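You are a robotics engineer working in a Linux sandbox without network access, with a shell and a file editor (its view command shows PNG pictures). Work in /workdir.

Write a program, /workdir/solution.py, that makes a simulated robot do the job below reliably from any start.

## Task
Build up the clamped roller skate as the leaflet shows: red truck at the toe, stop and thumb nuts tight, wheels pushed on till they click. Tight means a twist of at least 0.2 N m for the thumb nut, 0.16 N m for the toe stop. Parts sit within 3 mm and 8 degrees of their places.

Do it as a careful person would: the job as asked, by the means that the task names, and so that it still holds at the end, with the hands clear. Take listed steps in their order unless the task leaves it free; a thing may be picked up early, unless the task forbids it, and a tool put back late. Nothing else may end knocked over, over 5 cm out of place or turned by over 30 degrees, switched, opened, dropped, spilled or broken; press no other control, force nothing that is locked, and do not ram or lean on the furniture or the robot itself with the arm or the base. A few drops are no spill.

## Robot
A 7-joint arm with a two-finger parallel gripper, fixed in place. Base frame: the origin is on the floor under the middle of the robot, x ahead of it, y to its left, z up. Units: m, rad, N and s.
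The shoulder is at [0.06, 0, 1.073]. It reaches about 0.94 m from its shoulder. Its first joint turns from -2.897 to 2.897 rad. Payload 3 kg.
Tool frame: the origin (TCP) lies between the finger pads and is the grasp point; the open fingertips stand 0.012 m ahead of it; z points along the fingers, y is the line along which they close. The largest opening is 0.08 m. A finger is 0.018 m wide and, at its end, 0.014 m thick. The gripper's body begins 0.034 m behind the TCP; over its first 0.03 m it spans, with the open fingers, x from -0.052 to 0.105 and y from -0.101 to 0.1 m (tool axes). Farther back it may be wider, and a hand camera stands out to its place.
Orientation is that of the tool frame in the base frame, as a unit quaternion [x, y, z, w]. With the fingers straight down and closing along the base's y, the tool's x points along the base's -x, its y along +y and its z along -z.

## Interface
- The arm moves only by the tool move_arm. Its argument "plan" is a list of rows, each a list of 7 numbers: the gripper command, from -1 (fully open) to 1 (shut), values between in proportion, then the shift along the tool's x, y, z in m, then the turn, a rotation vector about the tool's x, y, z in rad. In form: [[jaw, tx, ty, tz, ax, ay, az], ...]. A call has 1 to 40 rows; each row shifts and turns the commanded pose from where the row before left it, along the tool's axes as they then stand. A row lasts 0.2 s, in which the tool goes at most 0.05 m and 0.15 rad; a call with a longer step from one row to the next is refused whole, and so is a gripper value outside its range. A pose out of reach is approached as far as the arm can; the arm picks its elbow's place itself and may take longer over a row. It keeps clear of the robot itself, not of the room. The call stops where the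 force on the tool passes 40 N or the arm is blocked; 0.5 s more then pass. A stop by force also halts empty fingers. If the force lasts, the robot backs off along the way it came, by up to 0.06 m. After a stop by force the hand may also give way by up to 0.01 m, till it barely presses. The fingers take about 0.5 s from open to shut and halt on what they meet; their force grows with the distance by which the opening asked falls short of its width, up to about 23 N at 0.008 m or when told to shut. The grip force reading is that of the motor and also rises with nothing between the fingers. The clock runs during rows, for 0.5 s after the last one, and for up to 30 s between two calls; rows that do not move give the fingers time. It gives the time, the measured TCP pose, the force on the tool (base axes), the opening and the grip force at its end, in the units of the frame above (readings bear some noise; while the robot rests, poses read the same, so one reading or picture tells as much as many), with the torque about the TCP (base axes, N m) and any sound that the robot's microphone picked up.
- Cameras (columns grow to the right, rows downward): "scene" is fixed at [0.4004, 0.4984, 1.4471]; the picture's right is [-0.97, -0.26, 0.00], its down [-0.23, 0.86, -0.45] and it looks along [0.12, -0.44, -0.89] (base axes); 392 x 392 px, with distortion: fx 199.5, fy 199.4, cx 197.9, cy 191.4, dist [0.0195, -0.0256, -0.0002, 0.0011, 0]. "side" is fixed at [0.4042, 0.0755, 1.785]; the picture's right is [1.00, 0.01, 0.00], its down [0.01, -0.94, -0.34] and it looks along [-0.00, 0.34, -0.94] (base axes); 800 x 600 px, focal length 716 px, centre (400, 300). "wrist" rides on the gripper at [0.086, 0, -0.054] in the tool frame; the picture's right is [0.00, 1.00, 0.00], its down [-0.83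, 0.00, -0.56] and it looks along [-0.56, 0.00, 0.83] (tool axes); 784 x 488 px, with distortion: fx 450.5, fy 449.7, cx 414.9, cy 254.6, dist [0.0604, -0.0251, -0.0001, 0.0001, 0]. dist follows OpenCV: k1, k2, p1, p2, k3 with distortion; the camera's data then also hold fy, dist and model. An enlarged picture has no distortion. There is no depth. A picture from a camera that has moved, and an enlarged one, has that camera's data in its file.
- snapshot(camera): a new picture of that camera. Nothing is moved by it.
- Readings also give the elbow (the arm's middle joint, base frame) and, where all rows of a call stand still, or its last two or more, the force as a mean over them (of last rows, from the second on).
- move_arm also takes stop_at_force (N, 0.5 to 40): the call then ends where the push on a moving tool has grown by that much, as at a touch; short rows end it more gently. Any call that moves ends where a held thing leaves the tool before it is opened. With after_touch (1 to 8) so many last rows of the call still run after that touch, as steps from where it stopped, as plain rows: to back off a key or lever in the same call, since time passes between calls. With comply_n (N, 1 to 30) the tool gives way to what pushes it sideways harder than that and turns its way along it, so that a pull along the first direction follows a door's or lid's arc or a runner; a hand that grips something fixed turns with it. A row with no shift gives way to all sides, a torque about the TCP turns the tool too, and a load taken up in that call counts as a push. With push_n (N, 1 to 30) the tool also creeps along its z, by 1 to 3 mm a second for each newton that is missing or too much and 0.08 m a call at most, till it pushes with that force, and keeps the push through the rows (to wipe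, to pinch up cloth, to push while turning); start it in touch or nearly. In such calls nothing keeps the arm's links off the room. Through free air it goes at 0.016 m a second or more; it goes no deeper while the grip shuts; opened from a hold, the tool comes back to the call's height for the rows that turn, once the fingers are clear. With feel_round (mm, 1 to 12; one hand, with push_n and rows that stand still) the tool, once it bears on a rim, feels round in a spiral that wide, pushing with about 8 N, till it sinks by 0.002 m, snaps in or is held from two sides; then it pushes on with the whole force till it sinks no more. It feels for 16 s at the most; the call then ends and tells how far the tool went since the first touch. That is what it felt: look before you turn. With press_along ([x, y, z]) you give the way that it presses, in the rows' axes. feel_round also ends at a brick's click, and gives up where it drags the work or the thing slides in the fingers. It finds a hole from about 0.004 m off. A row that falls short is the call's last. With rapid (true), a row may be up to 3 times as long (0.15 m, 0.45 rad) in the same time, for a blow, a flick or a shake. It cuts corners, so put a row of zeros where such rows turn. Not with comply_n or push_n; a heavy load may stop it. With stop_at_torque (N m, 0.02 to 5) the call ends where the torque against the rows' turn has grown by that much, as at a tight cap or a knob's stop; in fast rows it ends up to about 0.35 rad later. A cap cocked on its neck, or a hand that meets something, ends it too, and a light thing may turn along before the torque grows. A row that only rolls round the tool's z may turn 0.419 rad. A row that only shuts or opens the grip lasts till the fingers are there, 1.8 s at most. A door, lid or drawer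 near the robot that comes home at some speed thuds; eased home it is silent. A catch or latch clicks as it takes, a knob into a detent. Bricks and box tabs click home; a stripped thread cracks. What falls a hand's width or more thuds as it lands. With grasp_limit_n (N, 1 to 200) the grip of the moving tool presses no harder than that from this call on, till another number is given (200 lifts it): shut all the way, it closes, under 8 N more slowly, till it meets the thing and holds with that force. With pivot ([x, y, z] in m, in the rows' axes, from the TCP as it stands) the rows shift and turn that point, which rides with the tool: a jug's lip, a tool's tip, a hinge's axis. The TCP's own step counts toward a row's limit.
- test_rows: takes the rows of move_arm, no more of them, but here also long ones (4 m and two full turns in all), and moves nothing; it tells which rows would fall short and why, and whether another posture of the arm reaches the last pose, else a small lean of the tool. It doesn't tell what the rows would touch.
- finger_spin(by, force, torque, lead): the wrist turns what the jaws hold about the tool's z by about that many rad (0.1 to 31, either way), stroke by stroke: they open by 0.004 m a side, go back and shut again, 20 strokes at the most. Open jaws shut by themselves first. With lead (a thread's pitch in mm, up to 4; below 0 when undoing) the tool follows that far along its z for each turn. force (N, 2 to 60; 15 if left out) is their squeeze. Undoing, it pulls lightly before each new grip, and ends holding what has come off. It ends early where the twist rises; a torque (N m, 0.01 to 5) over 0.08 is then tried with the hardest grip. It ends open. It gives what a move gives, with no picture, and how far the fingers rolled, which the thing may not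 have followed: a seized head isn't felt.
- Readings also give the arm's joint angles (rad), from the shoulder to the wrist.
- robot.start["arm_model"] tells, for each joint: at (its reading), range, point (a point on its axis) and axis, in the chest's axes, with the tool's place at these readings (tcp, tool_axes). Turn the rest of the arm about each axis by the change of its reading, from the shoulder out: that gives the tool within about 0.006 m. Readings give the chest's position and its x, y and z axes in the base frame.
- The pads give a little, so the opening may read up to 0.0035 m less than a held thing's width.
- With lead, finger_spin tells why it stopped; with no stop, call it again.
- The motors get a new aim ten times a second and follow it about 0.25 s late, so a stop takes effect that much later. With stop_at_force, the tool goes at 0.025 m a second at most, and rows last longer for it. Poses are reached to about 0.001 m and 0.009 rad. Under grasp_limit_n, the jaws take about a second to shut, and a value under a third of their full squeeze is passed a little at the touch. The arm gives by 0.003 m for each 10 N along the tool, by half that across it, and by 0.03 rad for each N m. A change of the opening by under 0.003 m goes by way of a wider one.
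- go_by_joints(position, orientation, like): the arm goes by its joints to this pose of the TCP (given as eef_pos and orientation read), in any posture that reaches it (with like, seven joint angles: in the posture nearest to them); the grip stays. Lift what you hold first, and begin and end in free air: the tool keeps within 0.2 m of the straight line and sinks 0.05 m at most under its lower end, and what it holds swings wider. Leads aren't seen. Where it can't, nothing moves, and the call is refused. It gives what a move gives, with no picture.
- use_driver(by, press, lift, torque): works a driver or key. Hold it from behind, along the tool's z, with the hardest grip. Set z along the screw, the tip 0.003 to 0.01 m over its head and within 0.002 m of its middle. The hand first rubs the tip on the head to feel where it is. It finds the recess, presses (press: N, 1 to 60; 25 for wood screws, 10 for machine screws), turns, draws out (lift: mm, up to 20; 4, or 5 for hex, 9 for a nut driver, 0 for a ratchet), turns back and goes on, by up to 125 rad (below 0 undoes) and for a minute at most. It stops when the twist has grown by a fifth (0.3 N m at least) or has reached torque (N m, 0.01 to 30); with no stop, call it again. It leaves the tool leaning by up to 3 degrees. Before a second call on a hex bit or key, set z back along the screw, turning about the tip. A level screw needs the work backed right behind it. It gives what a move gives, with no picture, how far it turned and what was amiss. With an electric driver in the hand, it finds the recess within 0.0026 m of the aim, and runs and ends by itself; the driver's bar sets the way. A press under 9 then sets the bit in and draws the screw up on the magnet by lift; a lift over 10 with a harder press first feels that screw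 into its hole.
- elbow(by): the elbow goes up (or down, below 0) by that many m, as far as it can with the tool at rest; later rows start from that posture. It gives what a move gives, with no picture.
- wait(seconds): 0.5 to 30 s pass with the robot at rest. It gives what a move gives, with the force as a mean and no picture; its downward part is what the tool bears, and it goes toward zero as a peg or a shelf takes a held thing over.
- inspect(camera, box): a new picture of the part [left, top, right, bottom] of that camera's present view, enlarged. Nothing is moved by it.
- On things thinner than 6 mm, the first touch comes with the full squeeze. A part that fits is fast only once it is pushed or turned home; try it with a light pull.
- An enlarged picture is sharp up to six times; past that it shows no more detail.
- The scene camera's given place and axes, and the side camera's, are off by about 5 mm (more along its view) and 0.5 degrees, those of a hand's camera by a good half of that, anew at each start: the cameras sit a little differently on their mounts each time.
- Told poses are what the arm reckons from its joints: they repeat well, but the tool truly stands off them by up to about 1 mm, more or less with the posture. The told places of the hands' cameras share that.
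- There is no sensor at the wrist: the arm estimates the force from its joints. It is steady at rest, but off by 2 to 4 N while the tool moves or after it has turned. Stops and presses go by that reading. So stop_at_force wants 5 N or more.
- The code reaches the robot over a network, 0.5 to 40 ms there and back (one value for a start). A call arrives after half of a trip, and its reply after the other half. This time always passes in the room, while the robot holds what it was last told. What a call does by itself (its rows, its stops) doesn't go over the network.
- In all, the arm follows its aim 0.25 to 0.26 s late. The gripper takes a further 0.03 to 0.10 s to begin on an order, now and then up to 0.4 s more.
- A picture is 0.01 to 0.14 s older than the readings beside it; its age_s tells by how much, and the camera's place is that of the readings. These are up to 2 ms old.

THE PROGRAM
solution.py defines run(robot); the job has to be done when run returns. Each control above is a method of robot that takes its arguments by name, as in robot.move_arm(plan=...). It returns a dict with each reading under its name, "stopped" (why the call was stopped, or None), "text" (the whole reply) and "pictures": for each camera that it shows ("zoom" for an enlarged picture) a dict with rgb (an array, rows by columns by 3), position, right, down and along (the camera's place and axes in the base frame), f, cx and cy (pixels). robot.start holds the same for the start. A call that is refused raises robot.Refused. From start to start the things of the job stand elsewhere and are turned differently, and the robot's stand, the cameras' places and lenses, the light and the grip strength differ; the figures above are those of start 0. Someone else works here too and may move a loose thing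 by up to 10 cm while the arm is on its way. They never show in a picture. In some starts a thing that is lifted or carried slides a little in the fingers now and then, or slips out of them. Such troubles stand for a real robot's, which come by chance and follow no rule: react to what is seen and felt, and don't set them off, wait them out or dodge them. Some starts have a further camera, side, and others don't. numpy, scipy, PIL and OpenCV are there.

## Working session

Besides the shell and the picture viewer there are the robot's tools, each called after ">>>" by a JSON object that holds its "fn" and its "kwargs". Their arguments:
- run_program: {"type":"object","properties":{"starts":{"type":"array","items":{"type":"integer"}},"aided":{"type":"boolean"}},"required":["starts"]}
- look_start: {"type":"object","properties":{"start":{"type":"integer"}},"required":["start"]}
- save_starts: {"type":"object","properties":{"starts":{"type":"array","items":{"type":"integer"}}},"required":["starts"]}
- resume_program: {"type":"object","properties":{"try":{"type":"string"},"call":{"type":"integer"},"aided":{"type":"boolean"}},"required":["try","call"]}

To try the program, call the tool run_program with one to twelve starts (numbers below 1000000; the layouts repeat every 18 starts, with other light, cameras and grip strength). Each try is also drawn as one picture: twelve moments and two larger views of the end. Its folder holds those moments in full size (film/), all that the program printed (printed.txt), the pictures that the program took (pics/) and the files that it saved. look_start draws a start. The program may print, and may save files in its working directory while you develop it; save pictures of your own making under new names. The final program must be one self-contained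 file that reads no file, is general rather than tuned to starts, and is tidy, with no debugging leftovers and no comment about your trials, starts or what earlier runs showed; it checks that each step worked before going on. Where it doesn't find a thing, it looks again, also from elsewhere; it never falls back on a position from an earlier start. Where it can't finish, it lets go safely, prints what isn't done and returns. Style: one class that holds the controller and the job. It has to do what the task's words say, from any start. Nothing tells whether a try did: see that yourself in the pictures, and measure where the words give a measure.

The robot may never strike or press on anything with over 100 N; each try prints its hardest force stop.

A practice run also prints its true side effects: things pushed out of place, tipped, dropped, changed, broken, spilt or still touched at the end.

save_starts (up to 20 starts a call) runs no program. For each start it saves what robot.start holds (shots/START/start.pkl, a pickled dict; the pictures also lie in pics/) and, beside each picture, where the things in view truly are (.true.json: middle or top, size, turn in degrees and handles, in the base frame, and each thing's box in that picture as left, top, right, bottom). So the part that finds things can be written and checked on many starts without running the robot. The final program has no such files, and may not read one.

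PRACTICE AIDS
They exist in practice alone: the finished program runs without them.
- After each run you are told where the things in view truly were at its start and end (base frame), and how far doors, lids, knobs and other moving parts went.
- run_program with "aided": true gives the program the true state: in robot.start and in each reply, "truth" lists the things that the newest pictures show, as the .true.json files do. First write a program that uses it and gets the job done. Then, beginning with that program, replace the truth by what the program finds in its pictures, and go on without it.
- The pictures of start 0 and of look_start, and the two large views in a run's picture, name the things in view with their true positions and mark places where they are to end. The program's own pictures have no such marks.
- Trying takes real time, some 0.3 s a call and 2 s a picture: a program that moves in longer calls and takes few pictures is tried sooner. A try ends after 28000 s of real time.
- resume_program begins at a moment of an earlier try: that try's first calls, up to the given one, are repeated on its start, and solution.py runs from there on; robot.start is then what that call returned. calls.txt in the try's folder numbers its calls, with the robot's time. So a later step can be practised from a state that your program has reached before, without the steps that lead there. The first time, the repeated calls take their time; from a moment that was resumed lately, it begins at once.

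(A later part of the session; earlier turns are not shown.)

```bash
cd /workdir; cat src/6_job.py
```

```text
# ---------------------------------------------------------------------------------------- the job

# Where the hand stands over the skate to look the bench over (m, and its yaw in degrees).
OUTLOOKS = [(-0.15, 0, 0.2, 0), (-0.16, -0.15, 0.18, 0), (-0.16, 0.15, 0.18, 0), (0, -0.13, 0.15, 90),
            (0.04, 0.09, 0.2, 90), (0, 0.13, 0.15, -90), (0.04, -0.09, 0.2, -90)]
TRIES = 8
CUBE = np.array(list(product((-1, 1), repeat=3)))


def leaflet_steps():
    """The steps in their order. A part ends at T on its host, the skate or an earlier step's part. It goes
    on over the length entry, of which the last drop may be a fall and the last thread is screwed."""
    def step(name, kind, T, entry, host=None, drop=0, thread=0, torque=0):
        return Record(name=name, kind=KINDS[kind], T=T, entry=entry * MM, host=host, drop=drop * MM,
                      thread=thread * MM, torque=torque, part=None)

    steps = [step('toe stop', 'toe stop', pose(np.array([BOSS, 0, BOSS_TOP - 12]) * MM), 12, thread=9, torque=0.25)]
    for kinds, height, how in ((['washer'] * 2, 10.3, dict(drop=35)), (['blue cushion'] * 2, 14.3, dict(drop=30)),
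                               (['red truck', 'silver truck'], 26.3, {}), (['yellow cushion'] * 2, 33.3, dict(drop=12)),
                               (['washer'] * 2, 45.3, dict(drop=5)), (['thumb nut'] * 2, 49.3, dict(thread=8.5, torque=0.3))):
        for kind, end, turn in zip(kinds, ('toe', 'heel'), (0, np.pi)):
            T = turned(Z * turn) @ pose(np.array([KINGPIN, 0, height]) * MM)
            steps.append(step(f'{kind} at the {end}', kind, T, PIN_TOP - height, **how))
    for truck, side in product([truck for truck in steps if truck.kind.shape is TRUCK], (1, -1)):
        T = frame(np.array([27, 40 * side, 18]) * MM, Y * side)
        steps.append(step(f'wheel on the {truck.kind.name}', 'wheel', T, 21, truck))
    return steps


def of_kind(parts, kind):
    return [part for part in parts if part.kind is kind]


class SkateBuilder:
    """The controller and the job. Whatever goes wrong raises RuntimeError, and the step is tried again."""

    def __init__(self, robot):
        start = robot.start
        self.robot, self.arm, self.jaw, self.correction, self.clicked = robot, make_arm(start), -1.0, np.eye(4), False
        self.note(start)
        self.lens = make_view(start['pictures']['wrist'], self.correction, self.tool, self.gap)
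        self.mount = inv(self.tool) @ self.lens.told
        self.steps, self.dice = leaflet_steps(), np.random.default_rng(0)
        self.skate = self.floor = self.boards = self.gains = self.held = None
        self.tall, self.flat, self.loose, self.first_views = [], [], [], []
        self.doubts, self.failed_grips, self.way_back = [], [], []

    # ------------------------------------------------------------------------------ the controller

    def note(self, reply):
        """Keeps the readings of a reply, and tells whether its call ran to the end."""
        self.reply, self.gap, heard = reply, reply['finger_gap'], reply.get('heard') or ''
        self.clicked = 'snap' in heard or self.clicked and 'pop' not in heard
        self.tool = self.aim = pose(reply['eef_pos'], Rotation.from_quat(reply['orientation']).as_rotvec())
        return not reply['stopped']

    def move(self, *route, step=20 * MM, **options):
        """Moves the tool in straight legs through the poses, and tells whether nothing stopped it.
        Where the last move left the arm pressing on something, the legs begin at that move's aim."""
        rows, pressing = [], length(self.aim[:3, 3] - self.tool[:3, 3]) > 2 * MM
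        for A, B in zip([self.aim if pressing else self.tool, *route], route):
            shift, turn = B[:3, 3] - A[:3, 3], rotvec_of(inv(A) @ B)
            n = int(max(length(shift) / step, length(turn) / 0.08)) + 1
            rows += [np.r_[self.jaw, shift / n @ (A @ turned(turn * k / n))[:3, :3], turn / n].tolist() for k in range(n)]
        if not all(self.note(self.robot.move_arm(plan=rows[k:k + 40], **options)) for k in range(0, len(rows), 40)):
            return False
        self.aim = route[-1]
        return True

    def follow(self, *route, **options):
        if not self.move(*route, **options):
            raise RuntimeError(self.reply['stopped'])

    def settle(self, T):
        """Works the tool to T as exactly as the arm allows."""
        for _ in range(3):
            if length(T[:3, 3] - self.tool[:3, 3]) > 0.4 * MM or length(rotvec_of(inv(self.tool) @ T)) > 0.012:
                self.follow(T)

    def hop(self, T, then=None):
        """Goes by the joints to T, in a posture that also suits the pose then."""
        q = posture_for(self.arm, T, None if then is None else posture_for(self.arm, then))
        if q is None:
            return False
        try:
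            done = self.note(self.robot.go_by_joints(
                position=T[:3, 3].tolist(), orientation=Rotation.from_matrix(T[:3, :3]).as_quat().tolist(), like=q.tolist()))
        except self.robot.Refused:
            return False
        if not done:
            raise RuntimeError(self.reply['stopped'])
        return True

    def hop_round(self, T, then=None):
        """Goes to T, if need be by way of an upright pose higher up, and tells whether it got there."""
        if self.hop(T, then):
            return True
        for share in (0.5, 0.9, 0.1):
            place = T[:3, 3] * share + self.tool[:3, 3] * (1 - share)
            x, y, _ = place - self.arm.shoulder
            if self.hop(hand_down(place - 0.15 * np.array([x, y, -0.5]), math.atan2(y, x))) and self.hop(T, then):
                return True
        return False

    def travel(self, T, then=None):
        if not self.hop_round(T, then):
            raise RuntimeError('the arm cannot get there')

    def open_to(self, gap):
        self.jaw = float(np.clip(1 - gap / 0.04, -1, 1))
        self.note(self.robot.move_arm(plan=[[self.jaw, 0, 0, 0, 0, 0, 0]], grasp_limit_n=200))

    def look(self, points=None):
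        """A view of the wrist camera, enlarged round the points if there are any."""
        if points is None:
            picture = self.robot.snapshot(camera='wrist')['pictures']['wrist']
        else:
            self.lens.T = self.tool @ self.mount @ self.correction
            uv = project(self.lens, points)
            low = (uv.min(0) - 8).clip(0, self.lens.size - 40)
            high = np.clip(uv.max(0) + 8, low + 40, self.lens.size)
            picture = self.robot.inspect(camera='wrist', box=[int(v) for v in (*low, *high)])['pictures']['zoom']
        return make_view(picture, self.correction, self.tool, self.gap)

    # --------------------------------------------------------------------------------- looking round

    def find_skate(self):
        """Finds the skate, and calibrates the camera on it and on the pads."""
        for reach, yaw in product((0.42, 0.55, 0.3), (0.45, -0.4, 1.3, -1.2)):
            if not self.hop(hand_down(heading(yaw) * reach + Z * 1.15, yaw)):
                continue
            view = self.look()
            self.correction = pose(shift_by_pads(view))
            view.T = view.told @ self.correction
            where = pose(heading(yaw) * (reach + 0.2) + Z * PLATE_HEIGHT)
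            poses = search_flat([view], OUTLINE, where, 0.33, np.arange(0, 360, 3) * DEG, 3 * MM)
            fits = [guess(T @ pose(Z * z * MM), 5, (0, 0, 3)) for T in poses[:2] for z in (-4, 1, 6)]
            fit = best_fit(SKATE, fits, [view], [6, 4, 3, 2])
            if fit.score > 0.36 and self.measure_skate(fit.T):
                return
        raise RuntimeError('the skate was not found')

    def measure_skate(self, rough):
        views, pads, yaw = [], [], np.arctan2(rough[1, 0], rough[0, 0])
        for turn, slant, far in ((0, 0, 0.3), (90, 0, 0.22), (90, 21, 0.28), (-90, -34, 0.22), (-90, 6, 0.22)):
            if self.hop(aimed(self.mount, apply(rough, Z * 20 * MM), yaw + turn * DEG, slant * DEG, far)):
                views.append(self.look(apply(rough, SKATE.corners)))
                pads = pads or [self.look(apply(self.tool, lines.reshape(-1, 3))) for lines in np.split(PAD_LINES, 2)]
        if len(views) < 3:
            return False
        T = search_flat(views, OUTLINE, rough, 0.03, np.arange(-8, 9) * DEG, 1.5 * MM)[0]
        T = best_fit(SKATE, [guess(T @ pose(Z * z * MM), 5, (0, 0, 3)) for z in (-6, -2, 2)], views, [4, 3, 2]).T
        self.skate, self.correction = calibrate(views + pads, T, self.correction)
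        self.floor = self.skate[2, 3] + TABLE * MM
        return best_fit(SKATE, [guess(self.skate, 0, 0)], views, [1.5]).score > 0.3

    def fitted(self):
        return [step.part for step in self.steps if step.part]

    def screens(self, but=None):
        """What may hide a part from the camera."""
        return self.tall + [(part.kind.shape, part.T) for part in self.fitted() + self.loose if part is not but]

    def room(self, but=None, places=(), later=()):
        return make_room([*self.flat, *self.screens(but), *later], self.floor, self.skate[2, 3] + TRAVEL, places)

    def look_round(self, outlooks):
        return [self.look() for x, y, z, yaw in outlooks if self.hop(self.skate @ hand_down((x, y, z), yaw * DEG))]

    def survey(self):
        """Looks over the whole bench and finds the parts that are not fitted yet. If some are missing, it
        looks again from elsewhere, and also seeks them on the skate and its base, where the view has changed."""
        self.open_to(0.08)
        views = self.look_round(OUTLOOKS)
        if len(views) < 3:
            raise RuntimeError('the bench cannot be looked over')
        if not self.boards:
            self.first_views, self.gains = views, white_balance(views)
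            *self.boards, leaflet = (fit.T for fit in find_furniture(views, self.skate))
            self.tall = [(BOOT, self.skate), (SKATE, self.skate), (LEAFLET, leaflet)]
            self.flat = [(BASE, self.skate), (STOP_HOLDER, self.boards[1]), *product((BOARD, TRUCK_STAND), self.boards),
                         *product([WASHER_STAND], homes_of(WASHER, self.boards))]
        before, self.loose = self.loose, []
        off_base = [1 - silhouette(view, [(BASE, self.skate)]) for view in views]
        for kind in KINDS.values():
            known = [part.T for part in of_kind(before, kind)] or homes_of(kind.shape, self.boards)
            self.seek(kind, views, self.floor, off_base if kind.colour in ('black', 'metal') else [1] * len(views), known)
        if any(map(self.lacks, KINDS.values())):
            changes = list(map(change_of, views, self.first_views))
            views = views + self.look_round(OUTLOOKS + self.dice.uniform(-1, 1, (len(OUTLOOKS), 4)) * (0.08, 0.15, 0, 50))
            for kind in KINDS.values():
                self.seek(kind, views, self.floor, changes)
                self.seek(kind, views, self.skate[2, 3] - 2 * MM, changes)
                self.seek(kind, views, self.floor, [1] * len(views))

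    def lacks(self, kind):
        return sum(part.score > kind.sure for part in of_kind(self.fitted() + self.loose, kind)) < kind.count

    def seek(self, kind, views, level, hints, known=()):
        """Seeks the missing parts of a kind at that level, where the views' hints allow."""
        if self.lacks(kind):
            found, count = of_kind(self.loose, kind), kind.count - len(of_kind(self.fitted(), kind))
            self.loose = [part for part in self.loose if part.kind is not kind]
            screens, size = self.screens(), min(kind.shape.radius, 32 * MM)
            masks = [mask_of(kind, view, self.gains, screens, level + 5 * MM) for view in views]
            plane = pose(Z * (level + 0.8 * size - self.skate[2, 3])) @ self.skate
            spots = spots_of(views, [mask * hint for mask, hint in zip(masks, hints)], plane, size)
            spots = [spot for spot in spots if length(spot - self.arm.shoulder) < self.arm.span + 0.25]
            self.loose += find_parts(kind, count, views, masks, screens, level, found, known, spots[:count + 4], self.doubts)

    def study(self, part, screens, reach=np.zeros(3)):
        """Two enlarged views, from different sides, of a part and of where it would be if shifted by reach."""
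        shape, views, eyes = part.kind.shape, [], []
        points, box = apply(part.T, shape.skin[::len(shape.skin) // 20]), middle_of(part) + CUBE * (shape.radius + 4 * MM)
        room = Record(travel=self.skate[2, 3] + TRAVEL)
        while len(views) < 2:
            plan = plan_view(self.arm, room, self.mount, screens, points, self.tool, eyes)
            if plan is None or len(eyes) > 6:
                raise RuntimeError(f'no view of the {part.kind.name} was found')
            eyes.append(plan.eye)
            if self.hop_round(plan.T):
                views.append(self.look(np.vstack([box, middle_of(part) + reach])))
        return views

    def locate(self, part):
        """Measures a loose part closely."""
        screens = self.screens(part)
        self.doubts.append(middle_of(part))
        views = self.study(part, screens)
        masks = [mask_of(part.kind, view, self.gains, screens, middle_of(part)[2]) for view in views]
        fit = fit_part(part.kind, middle_of(part), views, masks, screens, self.floor, [part.T])
        self.log('locate', views, part.kind.shape, fit, inv(part.T) @ fit.T)
        if fit.score < 0.28 or fit.colour < 0.4:
            raise RuntimeError(f'the {part.kind.name} is no longer where it was')
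        self.doubts = [at for at in self.doubts if length(at - middle_of(part)) > 0.02]
        part.T = right_way_round(part.kind, fit.T, views, part.T)

    def examine(self, step):
        """Looks for the step's part on its seat, and tells whether it is in its place."""
        goal, screens = self.goal_of(step), self.screens(step.part)
        views = self.study(make_part(step.kind, goal), screens, goal[:3, 2] * step.entry)
        masks = [mask_of(step.kind, view, self.gains, [], 0) for view in views]
        fit = fit_on_seat(step.kind, goal, step.entry, views, masks, screens)
        off = inv(goal) @ fit.T
        self.log('check', views, step.kind.shape, fit, off)
        step.part = make_part(step.kind, fit.T) if fit.score > 0.27 and fit.colour > 0.35 else None
        turn = length(rotvec_of(off)) if step.kind.shape is TRUCK else angle(off[:3, 2], Z)
        rise = 0 if step.host else 1.5 * MM
        return bool(step.part) and abs(off[2, 3] - rise) < 3 * MM and length(off[:2, 3]) < 4 * MM and turn < 7 * DEG

    # ------------------------------------------------------------------------------- moving a part

    def plan(self, part, seats, bound=14, later=(), grips=None):
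        """The first move that takes the part to one of the seats at less than that cost, or None."""
        room = self.room(part, [middle_of(part), seats[0].poses[0][:3, 3], seats[0].poses[-1][:3, 3]], later)
        moves = (plan_move(self.arm, room, part, seat, self.tool, self.failed_grips, bound, grips) for seat in seats)
< truncated lines 258-328 >
... move):
        """Brings the held part to its seat, without letting go."""
        part, put = move.part, move.put
        for _ in range(6):
            if not self.way_back:
                self.travel(put.route[0], put.T)
            self.way_back = put.route[:1]
            if move.seat.host:
                self.follow(pose(Z * 8 * MM) @ put.route[1], step=15 * MM)
            error = self.measure_grip(move)
            T = put.goal @ inv(move.grip.held)
            if length(T[:3, 3] - put.T[:3, 3]) > 2.5 * MM or length(rotvec_of(inv(T) @ put.T)) > 7 * DEG:
                self.retreat()
                put = plan_set(self.arm, self.room(), part.kind.shape, move.grip, move.seat, self.tool)
                if put is None:
                    raise RuntimeError(f'the {part.kind.name} has slid in the fingers')
            elif self.enter(error @ T, move, put.drop):
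                part.T = error @ put.goal
                return
            else:
                self.follow(self.way_back[0], step=5 * MM, stop_at_force=20)
        raise RuntimeError(f'the {part.kind.name} does not go on')

    def enter(self, T, move, drop):
        """Guides the held part over the mouth of its seat and on toward T. Tells whether it went on."""
        seat, shape = move.seat, move.part.kind.shape

        def at(way):
            return pose(seat.off * way) @ T

        def way_left():
            self.check_hold()
            return (self.tool[:3, 3] - T[:3, 3]) @ seat.off

        self.follow(at(seat.entry + 7 * MM), step=10 * MM)
        self.settle(at(seat.entry + 2.5 * MM))
        self.way_back.insert(0, at(seat.entry + 7 * MM))
        self.clicked = False
        caught = max(drop + 1.5 * MM, seat.entry - 3 * MM)
        self.move(at(max(drop - MM, seat.entry - 7 * MM)), step=1.2 * MM, stop_at_force=10)
        if way_left() > caught and seat.host:
            self.log('blocked', way_left(), seat.entry)
            self.move(self.tool)
            self.note(self.robot.move_arm(plan=[[self.jaw, 0, 0, 0, 0, 0, 0]] * 5, push_n=8, feel_round=4,
                                          press_along=(-seat.off @ self.tool[:3, :3]).tolist()))
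            self.log('felt', way_left(), length((at(way_left()) - self.tool)[:3, 3]))
            if way_left() > caught or length((at(way_left()) - self.tool)[:3, 3]) > 5 * MM:
                return False
        if way_left() > drop + MM or MM < drop - way_left() and drop > 0:
            self.move(pose(seat.off * (drop + 0.3 * MM - way_left())) @ self.tool, step=3 * MM, stop_at_force=12)
        self.log('entered', way_left(), drop)
        if not seat.host or seat.entry < 5 * MM:
            return True
        if shape is WHEEL:
            return self.push_home(seat.off, way_left())
        return way_left() < max(seat.drop, drop) + 2.5 * MM and self.give(self.tool[:3, 1], 6) < 3.3 * MM

    def check_hold(self):
        if self.gap < self.held.grip.width - 6 * MM or 'left the tool' in (self.reply['stopped'] or ''):
            raise RuntimeError(f'the {self.held.part.kind.name} has slipped out')

    def give(self, way, force):
        """How far the held part gives way, out of 5 mm, to a light push in that direction."""
        self.move(self.tool)
        home = self.tool
        self.move(pose(way * 5 * MM) @ home, step=1.5 * MM, stop_at_force=force)
        self.check_hold()
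        gave = (self.tool - home)[:3, 3] @ way
        self.log('gave', gave)
        self.move(home)
        return gave

    def push_home(self, off, left):
        """Pushes the held wheel along its axle, and tells whether it has clicked, or else bears a light pull."""
        start = self.tool
        for force in (18, 30):
            self.move(pose(-off * (left + force * 0.7 * MM)) @ start, step=1.5 * MM, stop_at_force=force)
            self.check_hold()
            home = left + (self.tool - start)[:3, 3] @ off < 3 * MM
            self.log('push', left + (self.tool - start)[:3, 3] @ off, self.clicked)
            if home and self.clicked:
                return True
        return home and self.give(off, 6) < 1.5 * MM

    def release(self):
        """Stops pressing, opens the fingers a little, and draws the hand back."""
        self.move(self.tool)
        self.open_to(self.gap + 10 * MM)
        self.held = None
        self.retreat()

    def retreat(self):
        """Goes back to the height of travel by the way that the hand came."""
        way = [T for T in self.way_back if T[2, 3] > self.tool[2, 3] - 4 * MM]
        if way:
            self.follow(way[0], step=8 * MM, stop_at_force=20)
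        if way[1:]:
            self.follow(*way[1:])
        self.way_back = []

    def park(self, move):
        """Lays the held part down at a free place."""
        self.put(move)
        self.loose.append(move.part)
        self.way_back.insert(0, self.tool @ BACK_OFF)
        self.release()

    def way_out(self, part):
        """A free way along the bench to a place where the part can easily be gripped, or None."""
        room, solid, middle = self.room(part), solid_of(part.kind.shape), middle_of(part)
        ways = [heading(yaw * DEG) * far * MM for yaw, far in product(range(0, 360, 10), (60, 95))]
        for way in sorted(ways, key=lambda way: length(middle + way - self.arm.shoulder) + length(way) / 2):
            moved = make_part(part.kind, pose(way) @ part.T)
            free = all(clearances(room, pose(Z * 5 * MM) @ T, solid).min() > 3 * MM for T in between(part.T, moved.T, 10 * MM)[1:])
            if free and apply(inv(self.skate), middle + way)[0] > -0.14 and self.plan(moved, self.free_seats(moved)[:1], 6):
                return way
        return None

    def draw_out(self, part):
        """Draws a part that no grip reaches into the open, with the stem of a loose truck hooked into its hole."""
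        trucks, hole = [other for other in self.loose if other.kind.shape is TRUCK], middle_of(part)
        way = self.way_out(part) if trucks and part.kind.width < 30 * MM and abs(part.T[2, 2]) > 0.95 else None
        if way is None:
            return
        truck = min(trucks, key=lambda truck: length(middle_of(truck) - hole - way))
        self.loose = [other for other in self.loose if other is not part]
        room = self.room(truck, [hole, hole + way])
        hooks = [plan_hook(self.arm, room, truck.kind, end, side, hole, way) for end, side in product((90, -90), (1, -1))]
        self.log('hooks', *(str(round(hook.cost, 1)) for hook in hooks))
        self.loose.append(part)
        hook, move = self.fetch_hook(truck, sorted((hook for hook in hooks if hook.cost < 6), key=lambda hook: hook.cost))
        self.put(move)
        T = hook.goal @ inv(move.grip.held)
        self.follow(pose(HOVER) @ T, step=5 * MM, stop_at_force=12)
        self.settle(pose(HOVER) @ T)
        self.move(T, step=1.5 * MM, stop_at_force=8)
        self.log('hooked', (self.tool - T)[2, 3])
        self.move(pose(way) @ self.tool, step=5 * MM, stop_at_force=12)
        part.T = pose(way) @ part.T
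        self.let_go()
        self.locate(part)

    def fetch_hook(self, truck, hooks):
        """Picks the truck up for one of the hooks, if need be after laying it down where such a grip has room."""
        for _ in range(4 * bool(hooks)):
            self.locate(truck)
            for hook in hooks:
                move = self.plan(truck, [hook.seat], 20, grips=hook.grips)
                if move:
                    self.pick(move)
                    return hook, move
            self.shift(truck, self.free_seats(truck, [hook.grip for hook in hooks]))
        raise RuntimeError(f'the {truck.kind.name} cannot serve as a hook')

    def shift(self, part, seats):
        """Lays a loose part on one of the seats, and tells whether there was a way to."""
        move = self.plan(part, seats)
        if move:
            self.pick(move)
            self.park(move)
        return bool(move)

    def fetch(self, kind, seat):
        """Picks up a part of that kind in a grip that suits the seat, and returns the move.
        A part that cannot go there directly is laid down elsewhere first."""
        for n in range(5):
            parts = sorted(of_kind(self.loose, kind), key=lambda part: length(middle_of(part) - seat.poses[0][:3, 3]))
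            if not parts:
                raise RuntimeError(f'no {kind.name} was found')
            if not parts[0].lead.any():
                self.locate(parts[0])
            move = self.best_move(parts[0], seat, easy=3.5 + 2 * n)
            if move is None:
                self.draw_out(parts[0])
                raise RuntimeError(f'no grip on the {kind.name} was found')
            self.pick(move)
            if move.seat is seat:
                return move
            self.park(move)
        raise RuntimeError(f'the {kind.name} cannot be brought to its place')

    def let_go(self):
        """Lays down what the hand still holds, and leaves the hand open at the height of travel."""
        move = self.held
        for seat in self.free_seats(move.part) + [None] if move else []:
            try:
                if self.held and self.gap > move.grip.width - 6 * MM:
                    self.lay_down(move, seat)
            except RuntimeError as trouble:
                print(f'laying down the {move.part.kind.name}: {trouble}')
        if self.held:
            self.release()
        self.retreat()

    def lay_down(self, move, seat):
        """Lays the held part on the seat if there is a way to. Without a seat it goes back where it was taken."""
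        self.retreat()
        if seat:
            move.seat, move.put = seat, plan_set(self.arm, self.room(), move.part.kind.shape, move.grip, seat, self.tool)
            if move.put:
                self.park(move)
        else:
            self.travel(move.route[-1], move.T)
            self.way_back = move.route[1:]
            self.move(*move.route[::-1], step=4 * MM, stop_at_force=8)
            self.release()

    # ------------------------------------------------------------------------------------- the steps

    def goal_of(self, step):
        return (step.host.part.T if step.host else self.skate) @ step.T

    def seat_of(self, step):
        host = step.host.part if step.host else Record(kind=Record(shape=SKATE), T=self.skate)
        return make_seat(self.goal_of(step) @ pose(Z * step.thread), step.entry - step.thread, host, step.drop,
                         step.kind.shape is not TRUCK)

    def prepare(self):
        """Finds everything, and moves parts away from the skate that would be out of reach once others are fitted."""
        if not self.boards:
            self.find_skate()
        self.survey()
        for part in list(self.loose):
            if abs(apply(inv(self.skate), middle_of(part))[1]) < 0.13 and part.kind.shape is not WHEEL:
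                last = max(k for k, step in enumerate(self.steps) if step.kind is part.kind)
                later = [(step.kind.shape, self.goal_of(step)) for step in self.steps[:last]]
                move = self.best_move(part, self.seat_of(self.steps[last]), later)
                if not move or not move.seat.host:
                    self.locate(part)
                    if not self.shift(part, self.free_seats(part)):
                        self.draw_out(part)

    def install(self, step, again):
        """Does a step, or what an earlier try has left undone of it."""
        placed = again and self.examine(step)
        if again:
            self.survey()
        if not placed and not (step.thread and step.part):
            self.bring(step)
        if step.thread:
            self.screw_down(step)
        if not self.examine(step):
            raise RuntimeError(f'the {step.kind.name} is not in its place')

    def bring(self, step):
        """Sets a part on its seat. One that is caught on the way there is taken off and set anew."""
        if step.host:
            self.measure_host(step.host.part)
        seat = self.seat_of(step)
        if step.part:
            part, step.part = step.part, None
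            x, y, way = apply(inv(seat.poses[0]), part.T[:3, 3])
            part.lead = seat.off * (step.entry + 4 * MM - way) * (math.hypot(x, y) < 5 * MM)
            self.loose.append(part)
        move = self.fetch(step.kind, seat)
        self.put(move)
        step.part = move.part
        self.release()

    def measure_host(self, part):
        """Measures how a fitted truck stands now."""
        screens = self.screens(part)
        fit = best_fit(TRUCK, [guess(part.T, 1, 2)], self.study(part, screens), [2.5, 2, 1.5, 1, 1], screens)
        if fit.score > 0.27:
            part.T = fit.T

    def screw_down(self, step):
        """Turns a part that stands on its thread until it is tight."""
        goal = self.goal_of(step)
        left, place = np.clip((step.part.T - goal)[2, 3], 0, step.thread), apply(goal, Z * (step.kind.band[1] + MM))
        toward = place - self.arm.shoulder
        end = hand_down(place, np.arctan2(toward[1], toward[0]) + 45 * DEG)
        self.travel(raised(self.room(), end), end)
        self.way_back = [self.tool]
        self.open_to(step.kind.width + 16 * MM)
        self.follow(pose(Z * (left + 20 * MM)) @ end, step=15 * MM)
        self.follow(pose(Z * left) @ end, step=4 * MM, stop_at_force=14)
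        for n in range(8):
            self.settle(frame(place + Z * max(left - 3 * n * MM, 2.5 * MM), -Z, self.tool[:3, 0]))
            turning = self.note(self.robot.finger_spin(by=15, force=15, torque=step.torque, lead=1.25))
            self.log('spun', (self.tool[:3, 3] - place) * 1000, self.gap, self.reply['text'][-330:])
            self.way_back = [raised(self.room(), self.tool)]
            if not turning:
                break
        why = self.reply['stopped'] or 'it keeps turning'
        self.open_to(step.kind.width + 16 * MM)
        self.retreat()
        if 'torque' not in why:
            raise RuntimeError(f'the {step.kind.name} is not tight: {why}')

    def attempt(self, name, action):
        """Tries an action, which is told whether it was tried before, and tells whether it got done."""
        for n in range(TRIES):
            try:
                self.let_go()
                action(n > 0)
                return True
            except (RuntimeError, self.robot.Refused) as trouble:
                print(f'{name}: {trouble}')
                self.log('!!', trouble)
        return False

    def build(self):
        self.attempt('looking round', lambda again: self.prepare())
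        left = list(self.steps)
        while left and self.boards and self.attempt(left[0].name, lambda again: self.install(left[0], again)):
            left.pop(0)
        self.attempt('letting go', lambda again: None)
        print('Not done: ' + ', '.join(step.name for step in left) if left else 'The skate is built up.')


def run(robot):
    SkateBuilder(robot).build()
```

```bash
cd /workdir; sed -n 250,335p src/6_job.py
```

```text
        return bool(step.part) and abs(off[2, 3] - rise) < 3 * MM and length(off[:2, 3]) < 4 * MM and turn < 7 * DEG

    # ------------------------------------------------------------------------------- moving a part

    def plan(self, part, seats, bound=14, later=(), grips=None):
        """The first move that takes the part to one of the seats at less than that cost, or None."""
        room = self.room(part, [middle_of(part), seats[0].poses[0][:3, 3], seats[0].poses[-1][:3, 3]], later)
        moves = (plan_move(self.arm, room, part, seat, self.tool, self.failed_grips, bound, grips) for seat in seats)
        return next(filter(None, moves), None)

    def free_seats(self, part, next_grips=()):
        """Seats on the boards on which the part can be laid down."""
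        places = [apply(board, place) for board in self.boards for place in block([-42], (-40, 0, 40), [0])]
        places = [place for place in places if length(place - middle_of(part)) > 0.03]
        return resting_seats(self.arm, self.room(part), part, places, next_grips)

    def best_move(self, part, seat, later=(), easy=3.5):
        """The move to the seat, as it will be once the later parts are fitted, or a much easier one to a free place."""
        move = self.plan(part, [seat], later=later)
        if move and move.cost < easy:
            return move
        return self.plan(part, self.free_seats(part), move.cost - 1.5 if move else 14) or move

    def pick(self, move):
        """Grips the part and lifts it to the height of travel."""
        part, route = move.part, move.route
        shape = part.kind.shape
        way = [T for A, B in zip(route, route[1:]) for T in between(A, B, 4 * MM)]
        near = next(T for T in way if T[2, 3] > move.T[2, 3] + shape.radius + 25 * MM)
        low, high = [T for T in route if T[2, 3] < near[2, 3]], [T for T in route if T[2, 3] > near[2, 3]]
        self.failed_grips.append(move.T)
        self.travel(route[-1], move.T)
        self.open_to(move.gap)
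        self.way_back = high
        self.follow(*high[::-1], near, step=15 * MM)
        view, screens = self.look(middle_of(part) + CUBE * (shape.radius + 4 * MM)), self.screens(part)
        fit = best_fit(shape, [guess(part.T, (2, 2, 0.7), 2, about=shape.centre)], [view], [3, 2, 1.5, 1, 1], screens)
        shift = pose((apply(fit.T, shape.centre) - middle_of(part)) * (fit.seen > 25))
        self.log('pregrasp', view, shape, fit, shift)
        if fit.seen > 25 and fit.score < 0.25 or length(shift[:3, 3]) > 5 * MM:
            raise RuntimeError(f'the {part.kind.name} is no longer where it was')
        low = [shift @ T for T in low]
        self.way_back = [*low[1:], near, *high]
        if self.move(*low[::-1], step=4 * MM, stop_at_force=12):
            self.settle(low[0])
        elif length((self.tool - low[0])[:3, 3]) > 4 * MM:
            self.log('short', length((self.tool - low[0])[:3, 3]))
            raise RuntimeError(f'the way to the {part.kind.name} is blocked')
        self.open_to(0)
        if not -5 * MM < self.gap - move.grip.width < 2 * MM:
            self.log('missed', self.gap)
            self.open_to(move.gap)
            raise RuntimeError(f'the grip missed the {part.kind.name}')
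        self.held, part.lead = move, np.zeros(3)
        self.loose = [other for other in self.loose if other is not part]
        self.follow(*low[1:], near, step=6 * MM, stop_at_force=20)
        self.follow(*high)
        self.failed_grips.pop()
        self.way_back = []

    def measure_grip(self, move):
        """Measures the part in the fingers and the thing that it goes on. Gives how far that thing is off."""
        kind, host, T = move.part.kind, move.seat.host, self.tool @ move.grip.held
        view = self.look(np.vstack([apply(T, kind.shape.corners), apply(self.tool @ PAD, CUBE * 12 * MM),
                                    move.seat.poses[0][:3, 3] + CUBE * 22 * MM * bool(host)]))
        fit = fit_held(kind, move.grip.held, view)
        self.log('inhand', view, kind.shape, fit, inv(T) @ fit.T)
        if fit.score > (0.33 if kind.shape is TRUCK else 0.25):
            move.grip.held = inv(self.tool) @ (right_way_round(kind, fit.T, [view], T) if kind.shape is WHEEL else fit.T)
        elif host and kind.shape is TRUCK:
            raise RuntimeError(f'the {kind.name} cannot be made out in the fingers')
        if not host:
            return np.eye(4)
        screens, loose = [(kind.shape, fit.T)] + self.screens(host)[2:], host.kind.shape is TRUCK
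        fit = best_fit(host.kind.shape, [guess(host.T, (1, 1, 0.4), 1 if loose else 0.2)], [view], [2, 1.5, 1, 0.7], screens)
        self.log('host', view, host.kind.shape, fit, inv(host.T) @ fit.T)
        return fit.T @ inv(host.T) if fit.score > 0.25 else np.eye(4)

    def put(self, move):
        """Brings the held part to its seat, without letting go."""
        part, put = move.part, move.put
        for _ in range(6):
            if not self.way_back:
                self.travel(put.route[0], put.T)
            self.way_back = put.route[:1]
            if move.seat.host:
```

```bash
cd /workdir; cat src/5_plan.py
```

```text
# -------------------------------------------------------------------------------- grips and routes

# How far the pieces of the wrist, the hand and its two fingers must keep from things, and had better keep.
NEEDED = np.array([1.5] * 9 + [0, 0.7] * 2) * MM
WANTED = np.array([10] * 9 + [4, 6] * 2) * MM
TRAVEL = 140 * MM
HOVER = 11 * MM * Z
BACK_OFF = pose(-Z * 15 * MM)


def make_solid(corners):
    """Convex pieces, given by their corners, in the form that clearances takes."""
    planes = [np.unique(ConvexHull(points).equations.round(5), axis=0) for points in corners]
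    return Record(planes=np.float32(np.vstack(planes)), faces=np.cumsum([0] + [len(p) for p in planes[:-1]]),
                  corners=np.vstack(corners), pieces=np.cumsum([0] + [len(c) for c in corners[:-1]]))


def solid_of(shape):
    return make_solid([piece.corners for piece in shape.pieces])


@lru_cache(None)
def hand_solid(narrow, wide):
    """The room that the hand takes while its fingers go between two openings, in whole mm."""
    finger = [np.vstack([piece.corners + Y * gap / 2 * MM for gap in (narrow, wide)]) for piece in FINGER.pieces]
    return make_solid([piece.corners for piece in HAND.pieces] + finger + [corners * [1, -1, 1] for corners in finger])


def hand_between(narrow, wide):
    return hand_solid(round(narrow / MM), round(wide / MM))


def make_room(things, floor=-1.0, travel=0.0, places=()):
    """The skins of the things from the lowest point up, with the heights of the bench and of travel.
    Away from the places where the hand works, they are thinned out."""
    points = np.vstack([apply(T, shape.skin) for shape, T in things]).astype(np.float32)
    keep = np.random.default_rng(0).random(len(points)) < (0.2 if len(places) else 1)
    for place in places:
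        keep |= length(points - np.float32(place)) < 0.14
    points = points[keep & (points[:, 2] > floor + MM)]
    return Record(points=points[np.argsort(points[:, 2])].T.copy(), floor=floor, travel=travel)


def clearances(room, T, solid):
    """How far each piece of the solid, standing at T, is from the room's things, up to 10 mm."""
    low = np.minimum.reduceat(solid.corners @ T[2, :3] + T[2, 3], solid.pieces)
    points = room.points[:, np.searchsorted(room.points[2], np.float32(low.min() - 10 * MM)):]
    points = np.float32(T[:3, :3].T) @ (points - np.float32(T[:3, 3:]))
    near = (points > np.float32(solid.corners.min(0)[:, None] - 0.01)) & (points < np.float32(solid.corners.max(0)[:, None] + 0.01))
    outside = solid.planes[:, :3] @ points[:, near[0] & near[1] & near[2]] + solid.planes[:, 3:]
    gaps = [part.max(0).min(initial=10 * MM) for part in np.split(outside, solid.faces[1:])]
    return np.minimum(gaps, low - room.floor)


def arm_gaps(arm, room, T, hand, wrist=make_solid(WRIST)):
    """The clearances of the wrist and of the hand with the tool at T."""
    return np.r_[clearances(room, wrist_pose(arm, T), wrist), clearances(room, T, hand)]


def crowding(gaps):
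    """What it costs to have the hand that near to things."""
    return (1 - gaps.clip(0) / WANTED).clip(0) ** 3 @ (WANTED / (4 * MM)) + ((NEEDED - gaps).clip(0) / MM).max()


def between(A, B, step):
    n = int(length(B[:3, 3] - A[:3, 3]) / step) + 1
    return [pose((B[:3, 3] - A[:3, 3]) * k / n) @ A for k in range(1, n + 1)]


def raised(room, T, shape=None, held=None):
    """The pose T, lifted till the hand and the held shape are at the height of travel."""
    low = apply(T, hand_between(0, 0.08).corners)[:, 2].min()
    if shape is not None:
        low = min(low, apply(T @ held, shape.corners)[:, 2].min())
    return pose(Z * max(0, room.travel - low)) @ T


def reachable(arm, room, route):
    """Whether the arm reaches all poses of the route in one posture, with its forearm clear."""
    q = None
    for T in route[::-1]:
        q = posture_for(arm, T, q)
        if q is None:
            return False
        elbow, wrist = forward(arm, q)[2][3:5]
        centre = wrist + (elbow - wrist) / 4
        if (length(room.points[:, np.searchsorted(room.points[2], centre[2] - 0.07):].T - centre) < 0.07).any():
            return False
    return True


def cheapest(options, *stages, bound=np.inf):
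    """About the cheapest of the options that passes all stages, or None. An option is a record with
    its least cost. A stage is a function that works out more of the option and gives its new cost,
    paired with how many options it may be spent on."""
    heap = sorted((option.cost, k, 0, option) for k, option in enumerate(options) if option.cost < bound)
    left = [count for _, count in stages]
    while heap:
        _, k, stage, option = heapq.heappop(heap)
        if stage == len(stages):
            return option
        if all(left[stage:]):
            left[stage] -= 1
            option.cost = stages[stage][0](option)
            if option.cost < bound:
                heapq.heappush(heap, (0.8 * option.cost - 0.15 * (stage + 1), k, stage + 1, option))
    return None


def lean_cost(lean):
    return (lean / (45 * DEG)) ** 2


def awkwardness(arm, T, before):
    """What it costs to lean the hand as in T, to reach that far, and to turn there from the pose before."""
    return lean_cost(math.acos(min(1, max(-1, -T[2, 2])))) + 0.08 * (1 - T[:3, 0] @ before[:3, 0]) + stretch_cost(arm, T)


PAD = pose(Z * 3.25 * MM)
# The parts of a truck that the fingers must keep off in each of the grips on it.
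NECK = [block((21.8, 32.7), (-15, 15), (0, 14))]
BESIDE_RING, BESIDE_HANGER, BESIDE_PIVOT = (make_room([(make_shape(pieces), np.eye(4))]) for pieces in (
    HANGER + PIVOT, RING + PIVOT + NECK + [lathe([(7, 0), (7, 35)], n=12)], RING + NECK + [hanger([(10, -30), (10, 30)])]))


def grip_across(kind, spin, pitch, lift, side):
    """A grip across a part's axis (degrees and mm). held is the part's pose in the tool's frame."""
    held = PAD @ turned(Y * (pitch + 180) * DEG) @ pose([side * MM, 0, -kind.band.mean() - lift * MM], Z * spin * DEG)
    line = held[:3, 3] - PAD[:3, 3] + np.linspace(*kind.band, 49)[:, None] * held[:3, 2]
    size, margin = kind.band[1] - kind.band[0], 8.75 * MM - np.maximum(abs(line[:, 0]), abs(line[:, 2]))
    share = ramp(margin, 0, MM).mean() * size / min(size, 14 * MM)
    cost = 2 * max(0, 1 - share) ** 2 + 40 * max(0, 0.33 - share) + (abs(lift) + 5 * abs(side)) / 50
    return Record(held=held, width=kind.width, beside=BESIDE_RING if kind.shape is TRUCK else None,
                  cost=cost + min(abs(pitch), 30) / 100 + 2.5 * (kind.shape is TRUCK))


def grip_on_hanger(kind, end, pitch, depth, along, roll):
    """A grip on a truck's hanger (degrees and mm)."""
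    held = (pose(Z * depth * MM, Y * pitch * DEG) @ turned(X * (roll + 180) * DEG) @ turned(Z * end * DEG)
            @ pose(np.array([-27, -along, -18]) * MM))
    width = np.interp(abs(along) - 8, (0, 20, 40, 40.1), (16.3, 15.6, 12.3, 8)) * MM
    cost = abs(along) / 15 - 1 + abs(pitch) / 40 + ((depth - 4) / 4) ** 4 + max(0, abs(pitch) - 25, abs(along) - 54)
    return Record(held=held, width=width, beside=BESIDE_HANGER, cost=cost - 0.1 * np.sign(apply(held, kind.shape.centre)[0]))


def grip_on_pivot(kind, spin, pitch, x, z):
    """A grip on the block over a truck's stem (degrees and mm)."""
    held = turned(Y * pitch * DEG) @ turned(Z * spin * DEG) @ pose(np.array([-x, 0, -z]) * MM)
    share = ramp(abs(apply(held, block(range(32, 45, 2), [0], range(8)))).max(1), 8.75 * MM, 7.75 * MM).mean()
    return Record(held=PAD @ held, width=17.5 * MM, beside=BESIDE_PIVOT, cost=2 + 8 * (1 - share) ** 2 + 40 * max(0, 0.5 - share))


def first_grips(kind):
    """Grips to start a search from: a function, its arguments, and the steps in which they may change."""
    truck = kind.shape is TRUCK
    grips = [(grip_across, values, (0 if truck else 8, 8, 2, 2))
             for values in product(range(0, 360, 180 if truck else 15), range(-180, 180, 15), (0, 6), [0])]
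    if truck:
        grips += [(grip_on_hanger, values, (0, 8, 1, 4, 6))
                  for values in product((90, -90), (-20, 0, 20), [5], (-28, -18, 18, 28), range(-180, 180, 12))]
        grips += [(grip_on_pivot, values, (0, 6, 2, 2)) for values in product((0, 180), range(-180, 180, 10), [43], [0])]
    return grips


def least_lean(shape, seat, grip):
    """The least cost of the hand's lean when it has that grip on a part on the seat."""
    T = seat.poses[0]
    if shape is not TRUCK:
        return lean_cost(angle(T[:3, 2], Z) - angle(grip.held[:3, 2], -Z))
    dip = (shape.corners @ T[2, :3]).min() - (apply(inv(grip.held), hand_between(0, 0.03).corners) @ T[2, :3]).min()
    return lean_cost(angle(-T[2, :3], grip.held[2, :3])) + max(0, dip / MM + 2) / 3 * (seat.host is None)


def way_up(gaps_at, T, top):
    """The corners of a roomy way from T up to the height top, or None. gaps_at gives a pose's clearances."""
    least, cell = np.minimum(gaps_at(T) - 0.5 * MM, 3 * MM), 4 * MM
    heap, seen = [(0, 0, [(0, 0, 0)])], set()
    while heap and len(seen) < 500:
        _, spent, cells = heapq.heappop(heap)
        x, y, z = cells[-1]
        if (x, y, z) in seen:
            continue
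        seen.add((x, y, z))
        gaps = gaps_at(pose((x * cell, y * cell, z * cell)) @ T)
        if (gaps < least).any():
            continue
        if T[2, 3] + z * cell > top:
            bends = np.r_[True, np.diff(cells, 2, axis=0).any(1), True]
            return [pose(corner * cell) @ T for corner in np.array(cells)[bends]]
        spent += (1 - gaps / (7 * MM)).clip(0).max() ** 2
        for i, j, k in [(0, 0, 2)] * int(gaps.min() > 6 * MM) + list(product((-1, 0, 1), repeat=3)):
            cost = spent + 0.1 * math.hypot(i, j, k) + 2 * (z < 2 and (i, j) != (0, 0))
            heapq.heappush(heap, (cost - 0.6 * (z + k), cost, cells + [(x + i, y + j, z + k)]))
    return None


def plan_move(arm, room, part, seat, before, shunned, bound, grips=None):
    """A grip on the part with the routes that pick it up and set it on the seat, or None. The fingers
    pass the part with some play, and in closing they may slide it along the bench to their middle."""
    shape = part.kind.shape
    load, itself = solid_of(shape), make_room([(shape, part.T)])

    def sketch(make, values, steps):
        grip, (play, slide) = make(part.kind, *values[:-2]), values[-2:]
        T, lean = part.T @ inv(grip.held) @ pose(Y * slide * MM), least_lean(shape, seat, grip)
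        gap = grip.width + 2 * (play + abs(slide)) * MM
        cost = (grip.cost + awkwardness(arm, T, before) + lean + abs(slide) * (0.1 + abs(T[2, 1]))
                + 3 * (1 - min(play, 7) / 7) ** 2 + 9 * max(0, 2 - play, play - 8, gap / MM - 80)
                + sum(2 * max(0, 1 - np.linalg.norm((T - other) * [1, 1, 1, 30])) for other in shunned))
        return Record(make=make, values=values, steps=steps, grip=grip, T=T, lean=lean, cost=cost, gap=gap, part=part, seat=seat)

    def gauge(move):
        hand = hand_between(move.grip.width, move.gap)
        move.gaps, move.top = arm_gaps(arm, room, move.T, hand), raised(room, move.T, shape, move.grip.held)
        if move.grip.beside:
            move.gaps[2:] = np.minimum(move.gaps[2:], clearances(move.grip.beside, inv(move.grip.held), hand) + MM)
        move.cost += stretch_cost(arm, move.top)
        move.total = move.cost + crowding(move.gaps) + 2 * ((NEEDED - move.gaps).clip(0) / MM).max()
        return move.cost + 0.4 * crowding(move.gaps)

    def in_reach(move):
        poses = [move.T, move.top] + [seat.poses[0] @ inv(move.grip.held)] * (len(seat.poses) == 1)
        return move.cost if all(posture_for(arm, T) is not None for T in poses) else np.inf

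    def improve(move):
        best, dice = move, np.random.default_rng(0)
        for k in range(40 if move.total < 1.5 else 200):
            change = dice.normal(0, 1, len(move.steps)) * (dice.random(len(move.steps)) < 0.4) * 0.99 ** k
            other = sketch(move.make, best.values + change * move.steps, move.steps)
            if other.cost < best.total and change.any() and gauge(other) and other.total < best.total:
                best = other
        vars(move).update(vars(best))
        return best.total if (best.gaps > NEEDED - 0.2 * MM).all() else np.inf

    def find_put(move):
        move.put = plan_set(arm, room, shape, move.grip, seat, move.T, bound - move.cost + move.lean)
        return move.cost + move.put.cost - move.lean if move.put else np.inf

    def find_route(move):
        def gaps_at(T):
            return np.r_[arm_gaps(arm, room, T, hand_between(move.grip.width, move.gap)),
                         clearances(itself, T, hand_between(move.gap, move.gap)).min() + 3 * MM,
                         clearances(room, T @ move.grip.held, load).min() + 2 * MM]
        way = way_up(gaps_at, pose(part.lead) @ move.T, move.top[2, 3])
        if not way or not reachable(arm, room, [way[-1], move.T]):
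            return np.inf
        move.route = [move.T] * int(part.lead.any()) + way
        return move.cost

    options = [sketch(make, np.array([*values, 7.0, 0]), np.array([*steps, 2, 7 * (shape is not TRUCK)]))
               for make, values, steps in grips or first_grips(part.kind)]
    return cheapest([move for move in options if move.T[2, 2] < -0.45], (gauge, 800), (in_reach, 200), (improve, 30),
                    (find_put, 30), (find_route, 10), bound=bound)


def plan_set(arm, room, shape, grip, seat, before, bound=np.inf):
    """The route by which the hand brings the held part from the height of travel to the seat."""
    hand, load = hand_between(grip.width, grip.width + 9 * MM), solid_of(shape)

    def find_drop(put):
        if seat.host is None and clearances(room, pose(Z * 10 * MM) @ put.goal, load).min() < 9 * MM:
            return np.inf
        while put.drop <= seat.drop:
            gaps = arm_gaps(arm, room, pose(seat.off * put.drop) @ put.T, hand)
            if (gaps > NEEDED + MM).all():
                return put.cost + crowding(gaps) / 5 + 30 * put.drop
            put.drop += (NEEDED + 2 * MM - gaps).max()
        return np.inf

    def find_route(put):
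        start, end = (pose(seat.off * way) @ put.T for way in (seat.entry + 7 * MM, put.drop))
        put.route = [raised(room, start, shape, grip.held), start, end]
        way = between(end, start, 10 * MM) + between(start, put.route[0], 15 * MM) + [end @ BACK_OFF] * (seat.host is None)
        free = reachable(arm, room, put.route) and all((arm_gaps(arm, room, T, hand) > NEEDED + MM).all() for T in way)
        return put.cost if free else np.inf

    poses = [T for T in np.array(seat.poses) @ inv(grip.held) if T[2, 2] < (0.05 if seat.host else -0.3)]
    return cheapest([Record(cost=awkwardness(arm, T, before), T=T, goal=T @ grip.held, drop=0.0) for T in poses],
                    (find_drop, 200), (find_route, 24), bound=bound)


def plan_hook(arm, room, kind, end, side, hole, way):
    """A grip near one end of a truck's hanger, with the truck's pose in which its stem is in the hole.
    The stem can be brought there just above the way, and draw the hole along it."""
    load, hand, dice = solid_of(TRUCK), hand_between(13 * MM, 16 * MM), np.random.default_rng(0)

    def judge(values, bound=np.inf):
        pitch, along, roll, spin, *tilt = values
        numbers = end, pitch, 5, side * min(along, 37), roll
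        goal = pose(hole, np.array([*tilt, 0]) * DEG) @ turned(Z * spin * DEG) @ pose(-STEM_TIP)
        grip = grip_on_hanger(kind, *numbers)
        back = inv(grip.held)
        cost = abs(roll) / 100 + max(0, abs(pitch) - 25, 18 - along, along - 37, math.hypot(*tilt) - 13)
        cost += awkwardness(arm, goal @ back, goal @ back)
        for shift in (0 * way, HOVER, 0.25 * way + HOVER, 0.6 * way, way):
            if cost < bound:
                cost += crowding(arm_gaps(arm, room, pose(shift) @ goal @ back, hand))
                cost += max(0, 4 - clearances(room, pose(shift + Z * 3 * MM) @ goal, load).min() / MM)
        return Record(values=values, grip=grip, grips=[(grip_on_hanger, numbers, [0] * 5)], goal=goal, cost=cost,
                      seat=Record(poses=[pose(way + HOVER) @ goal], off=Z, entry=0, drop=0, host=None))

    hooks = [judge(values, 60) for values in dice.uniform((-25, 33, -50, 0, -9, -9), (25, 37, 50, 360, 9, 9), (500, 6))]
    for keep, size in zip((24, 12, 6, 3, 2), np.geomspace(1, 0.15, 5)):
        hooks = sorted(hooks, key=lambda hook: hook.cost)[:keep]
        for k in list(range(keep)) * 50:
            change = dice.normal(0, size, 6) * (dice.random(6) < 0.5) * (10, 3, 12, 12, 7, 7)
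            hooks[k] = min(hooks[k], judge(hooks[k].values + change, hooks[k].cost), key=lambda hook: hook.cost)
    return min(hooks, key=lambda hook: hook.cost)


def spins(T, count=24):
    return [T @ turned(Z * 2 * np.pi * k / count) for k in range(count)]


def make_seat(T, entry, host, drop=0.0, free=True):
    """A place for a part at T on the host, which it enters along -z over the length entry. It may
    fall the last drop of that way, and is free to be turned round its axis."""
    return Record(poses=spins(T) if free else [T], off=T[:3, 2], entry=entry, drop=drop, host=host)


def resting_seats(arm, room, part, places, next_grips):
    """Seats on which a part can lie at one of the level places, those that leave it upright first.
    Where it can, an upright part leaves room for one of the next grips, and a truck on its back for righting it."""
    def roomy(T):
        gaps = arm_gaps(arm, room, T, hand_between(0.015, 0.03))
        return (gaps > NEEDED + MM).all() and reachable(arm, room, [raised(room, T), T])

    def seat(attitudes, grips=()):
        lying = [pose(-apply(A, shape.centre) * [1, 1, 0] - Z * apply(A, shape.corners)[:, 2].min()) @ A for A in attitudes]
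        poses = [T @ A for place in places for T in spins(pose(place + Z * MM), 12) for A in lying]
        poses = [T for T in poses if any(roomy(T @ inv(grip.held)) for grip in grips)] or poses
        return Record(poses=poses, off=Z, entry=10 * MM, drop=6 * MM, host=None)

    shape = part.kind.shape
    if shape is not TRUCK:
        return [seat([np.eye(4)])] * (shape is not STOP) + [seat(spins(turned(Y * 90 * DEG), 8))]
    righting = [grip_on_pivot(part.kind, spin, pitch, 43, -1) for spin, pitch in ((180, -80), (0, 63))]
    return [seat([turned(Y * roll * DEG)], grips) for roll, grips in ((-22, next_grips), (-52, ()), (12, ()), (-154, righting), (170, ()))]


def aimed(mount, point, yaw, slant, far):
    """The tool pose in which the camera sees the point from that far, with the hand slanted."""
    T = hand_down((0, 0, 0), yaw) @ turned(-Y * slant)
    return pose(point - apply(T @ mount, unit([0, -0.12, 1]) * far)) @ T


def plan_view(arm, room, mount, screens, points, before, earlier):
    """A tool pose at the height of travel that shows the points from another side than the earlier eyes."""
    centre, options = points.mean(0), []
    for yaw, slant in product(np.arange(0, 360, 20) * DEG, np.array([-20, 0, 12, 24]) * DEG):
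        T = aimed(mount, centre, yaw, slant, 0.17)
        ray = (T @ mount)[:3, 3] - centre
        T = pose(ray / ray[2] * (raised(room, T) - T)[2, 3]) @ T
        alike = sum(max(0, 1 - angle(ray, eye - centre) / (55 * DEG)) ** 2 for eye in earlier)
        options.append(Record(cost=2 * awkwardness(arm, T, before) + 10 * alike + 0.5 * (slant < 0), T=T, eye=(T @ mount)[:3, 3]))
    return cheapest(
        options, (lambda view: view.cost + 12 * np.any([hides(*s, points, view.eye) for s in screens], 0).mean(), 100),
        (lambda view: np.inf if posture_for(arm, view.T) is None else view.cost, 100))
```

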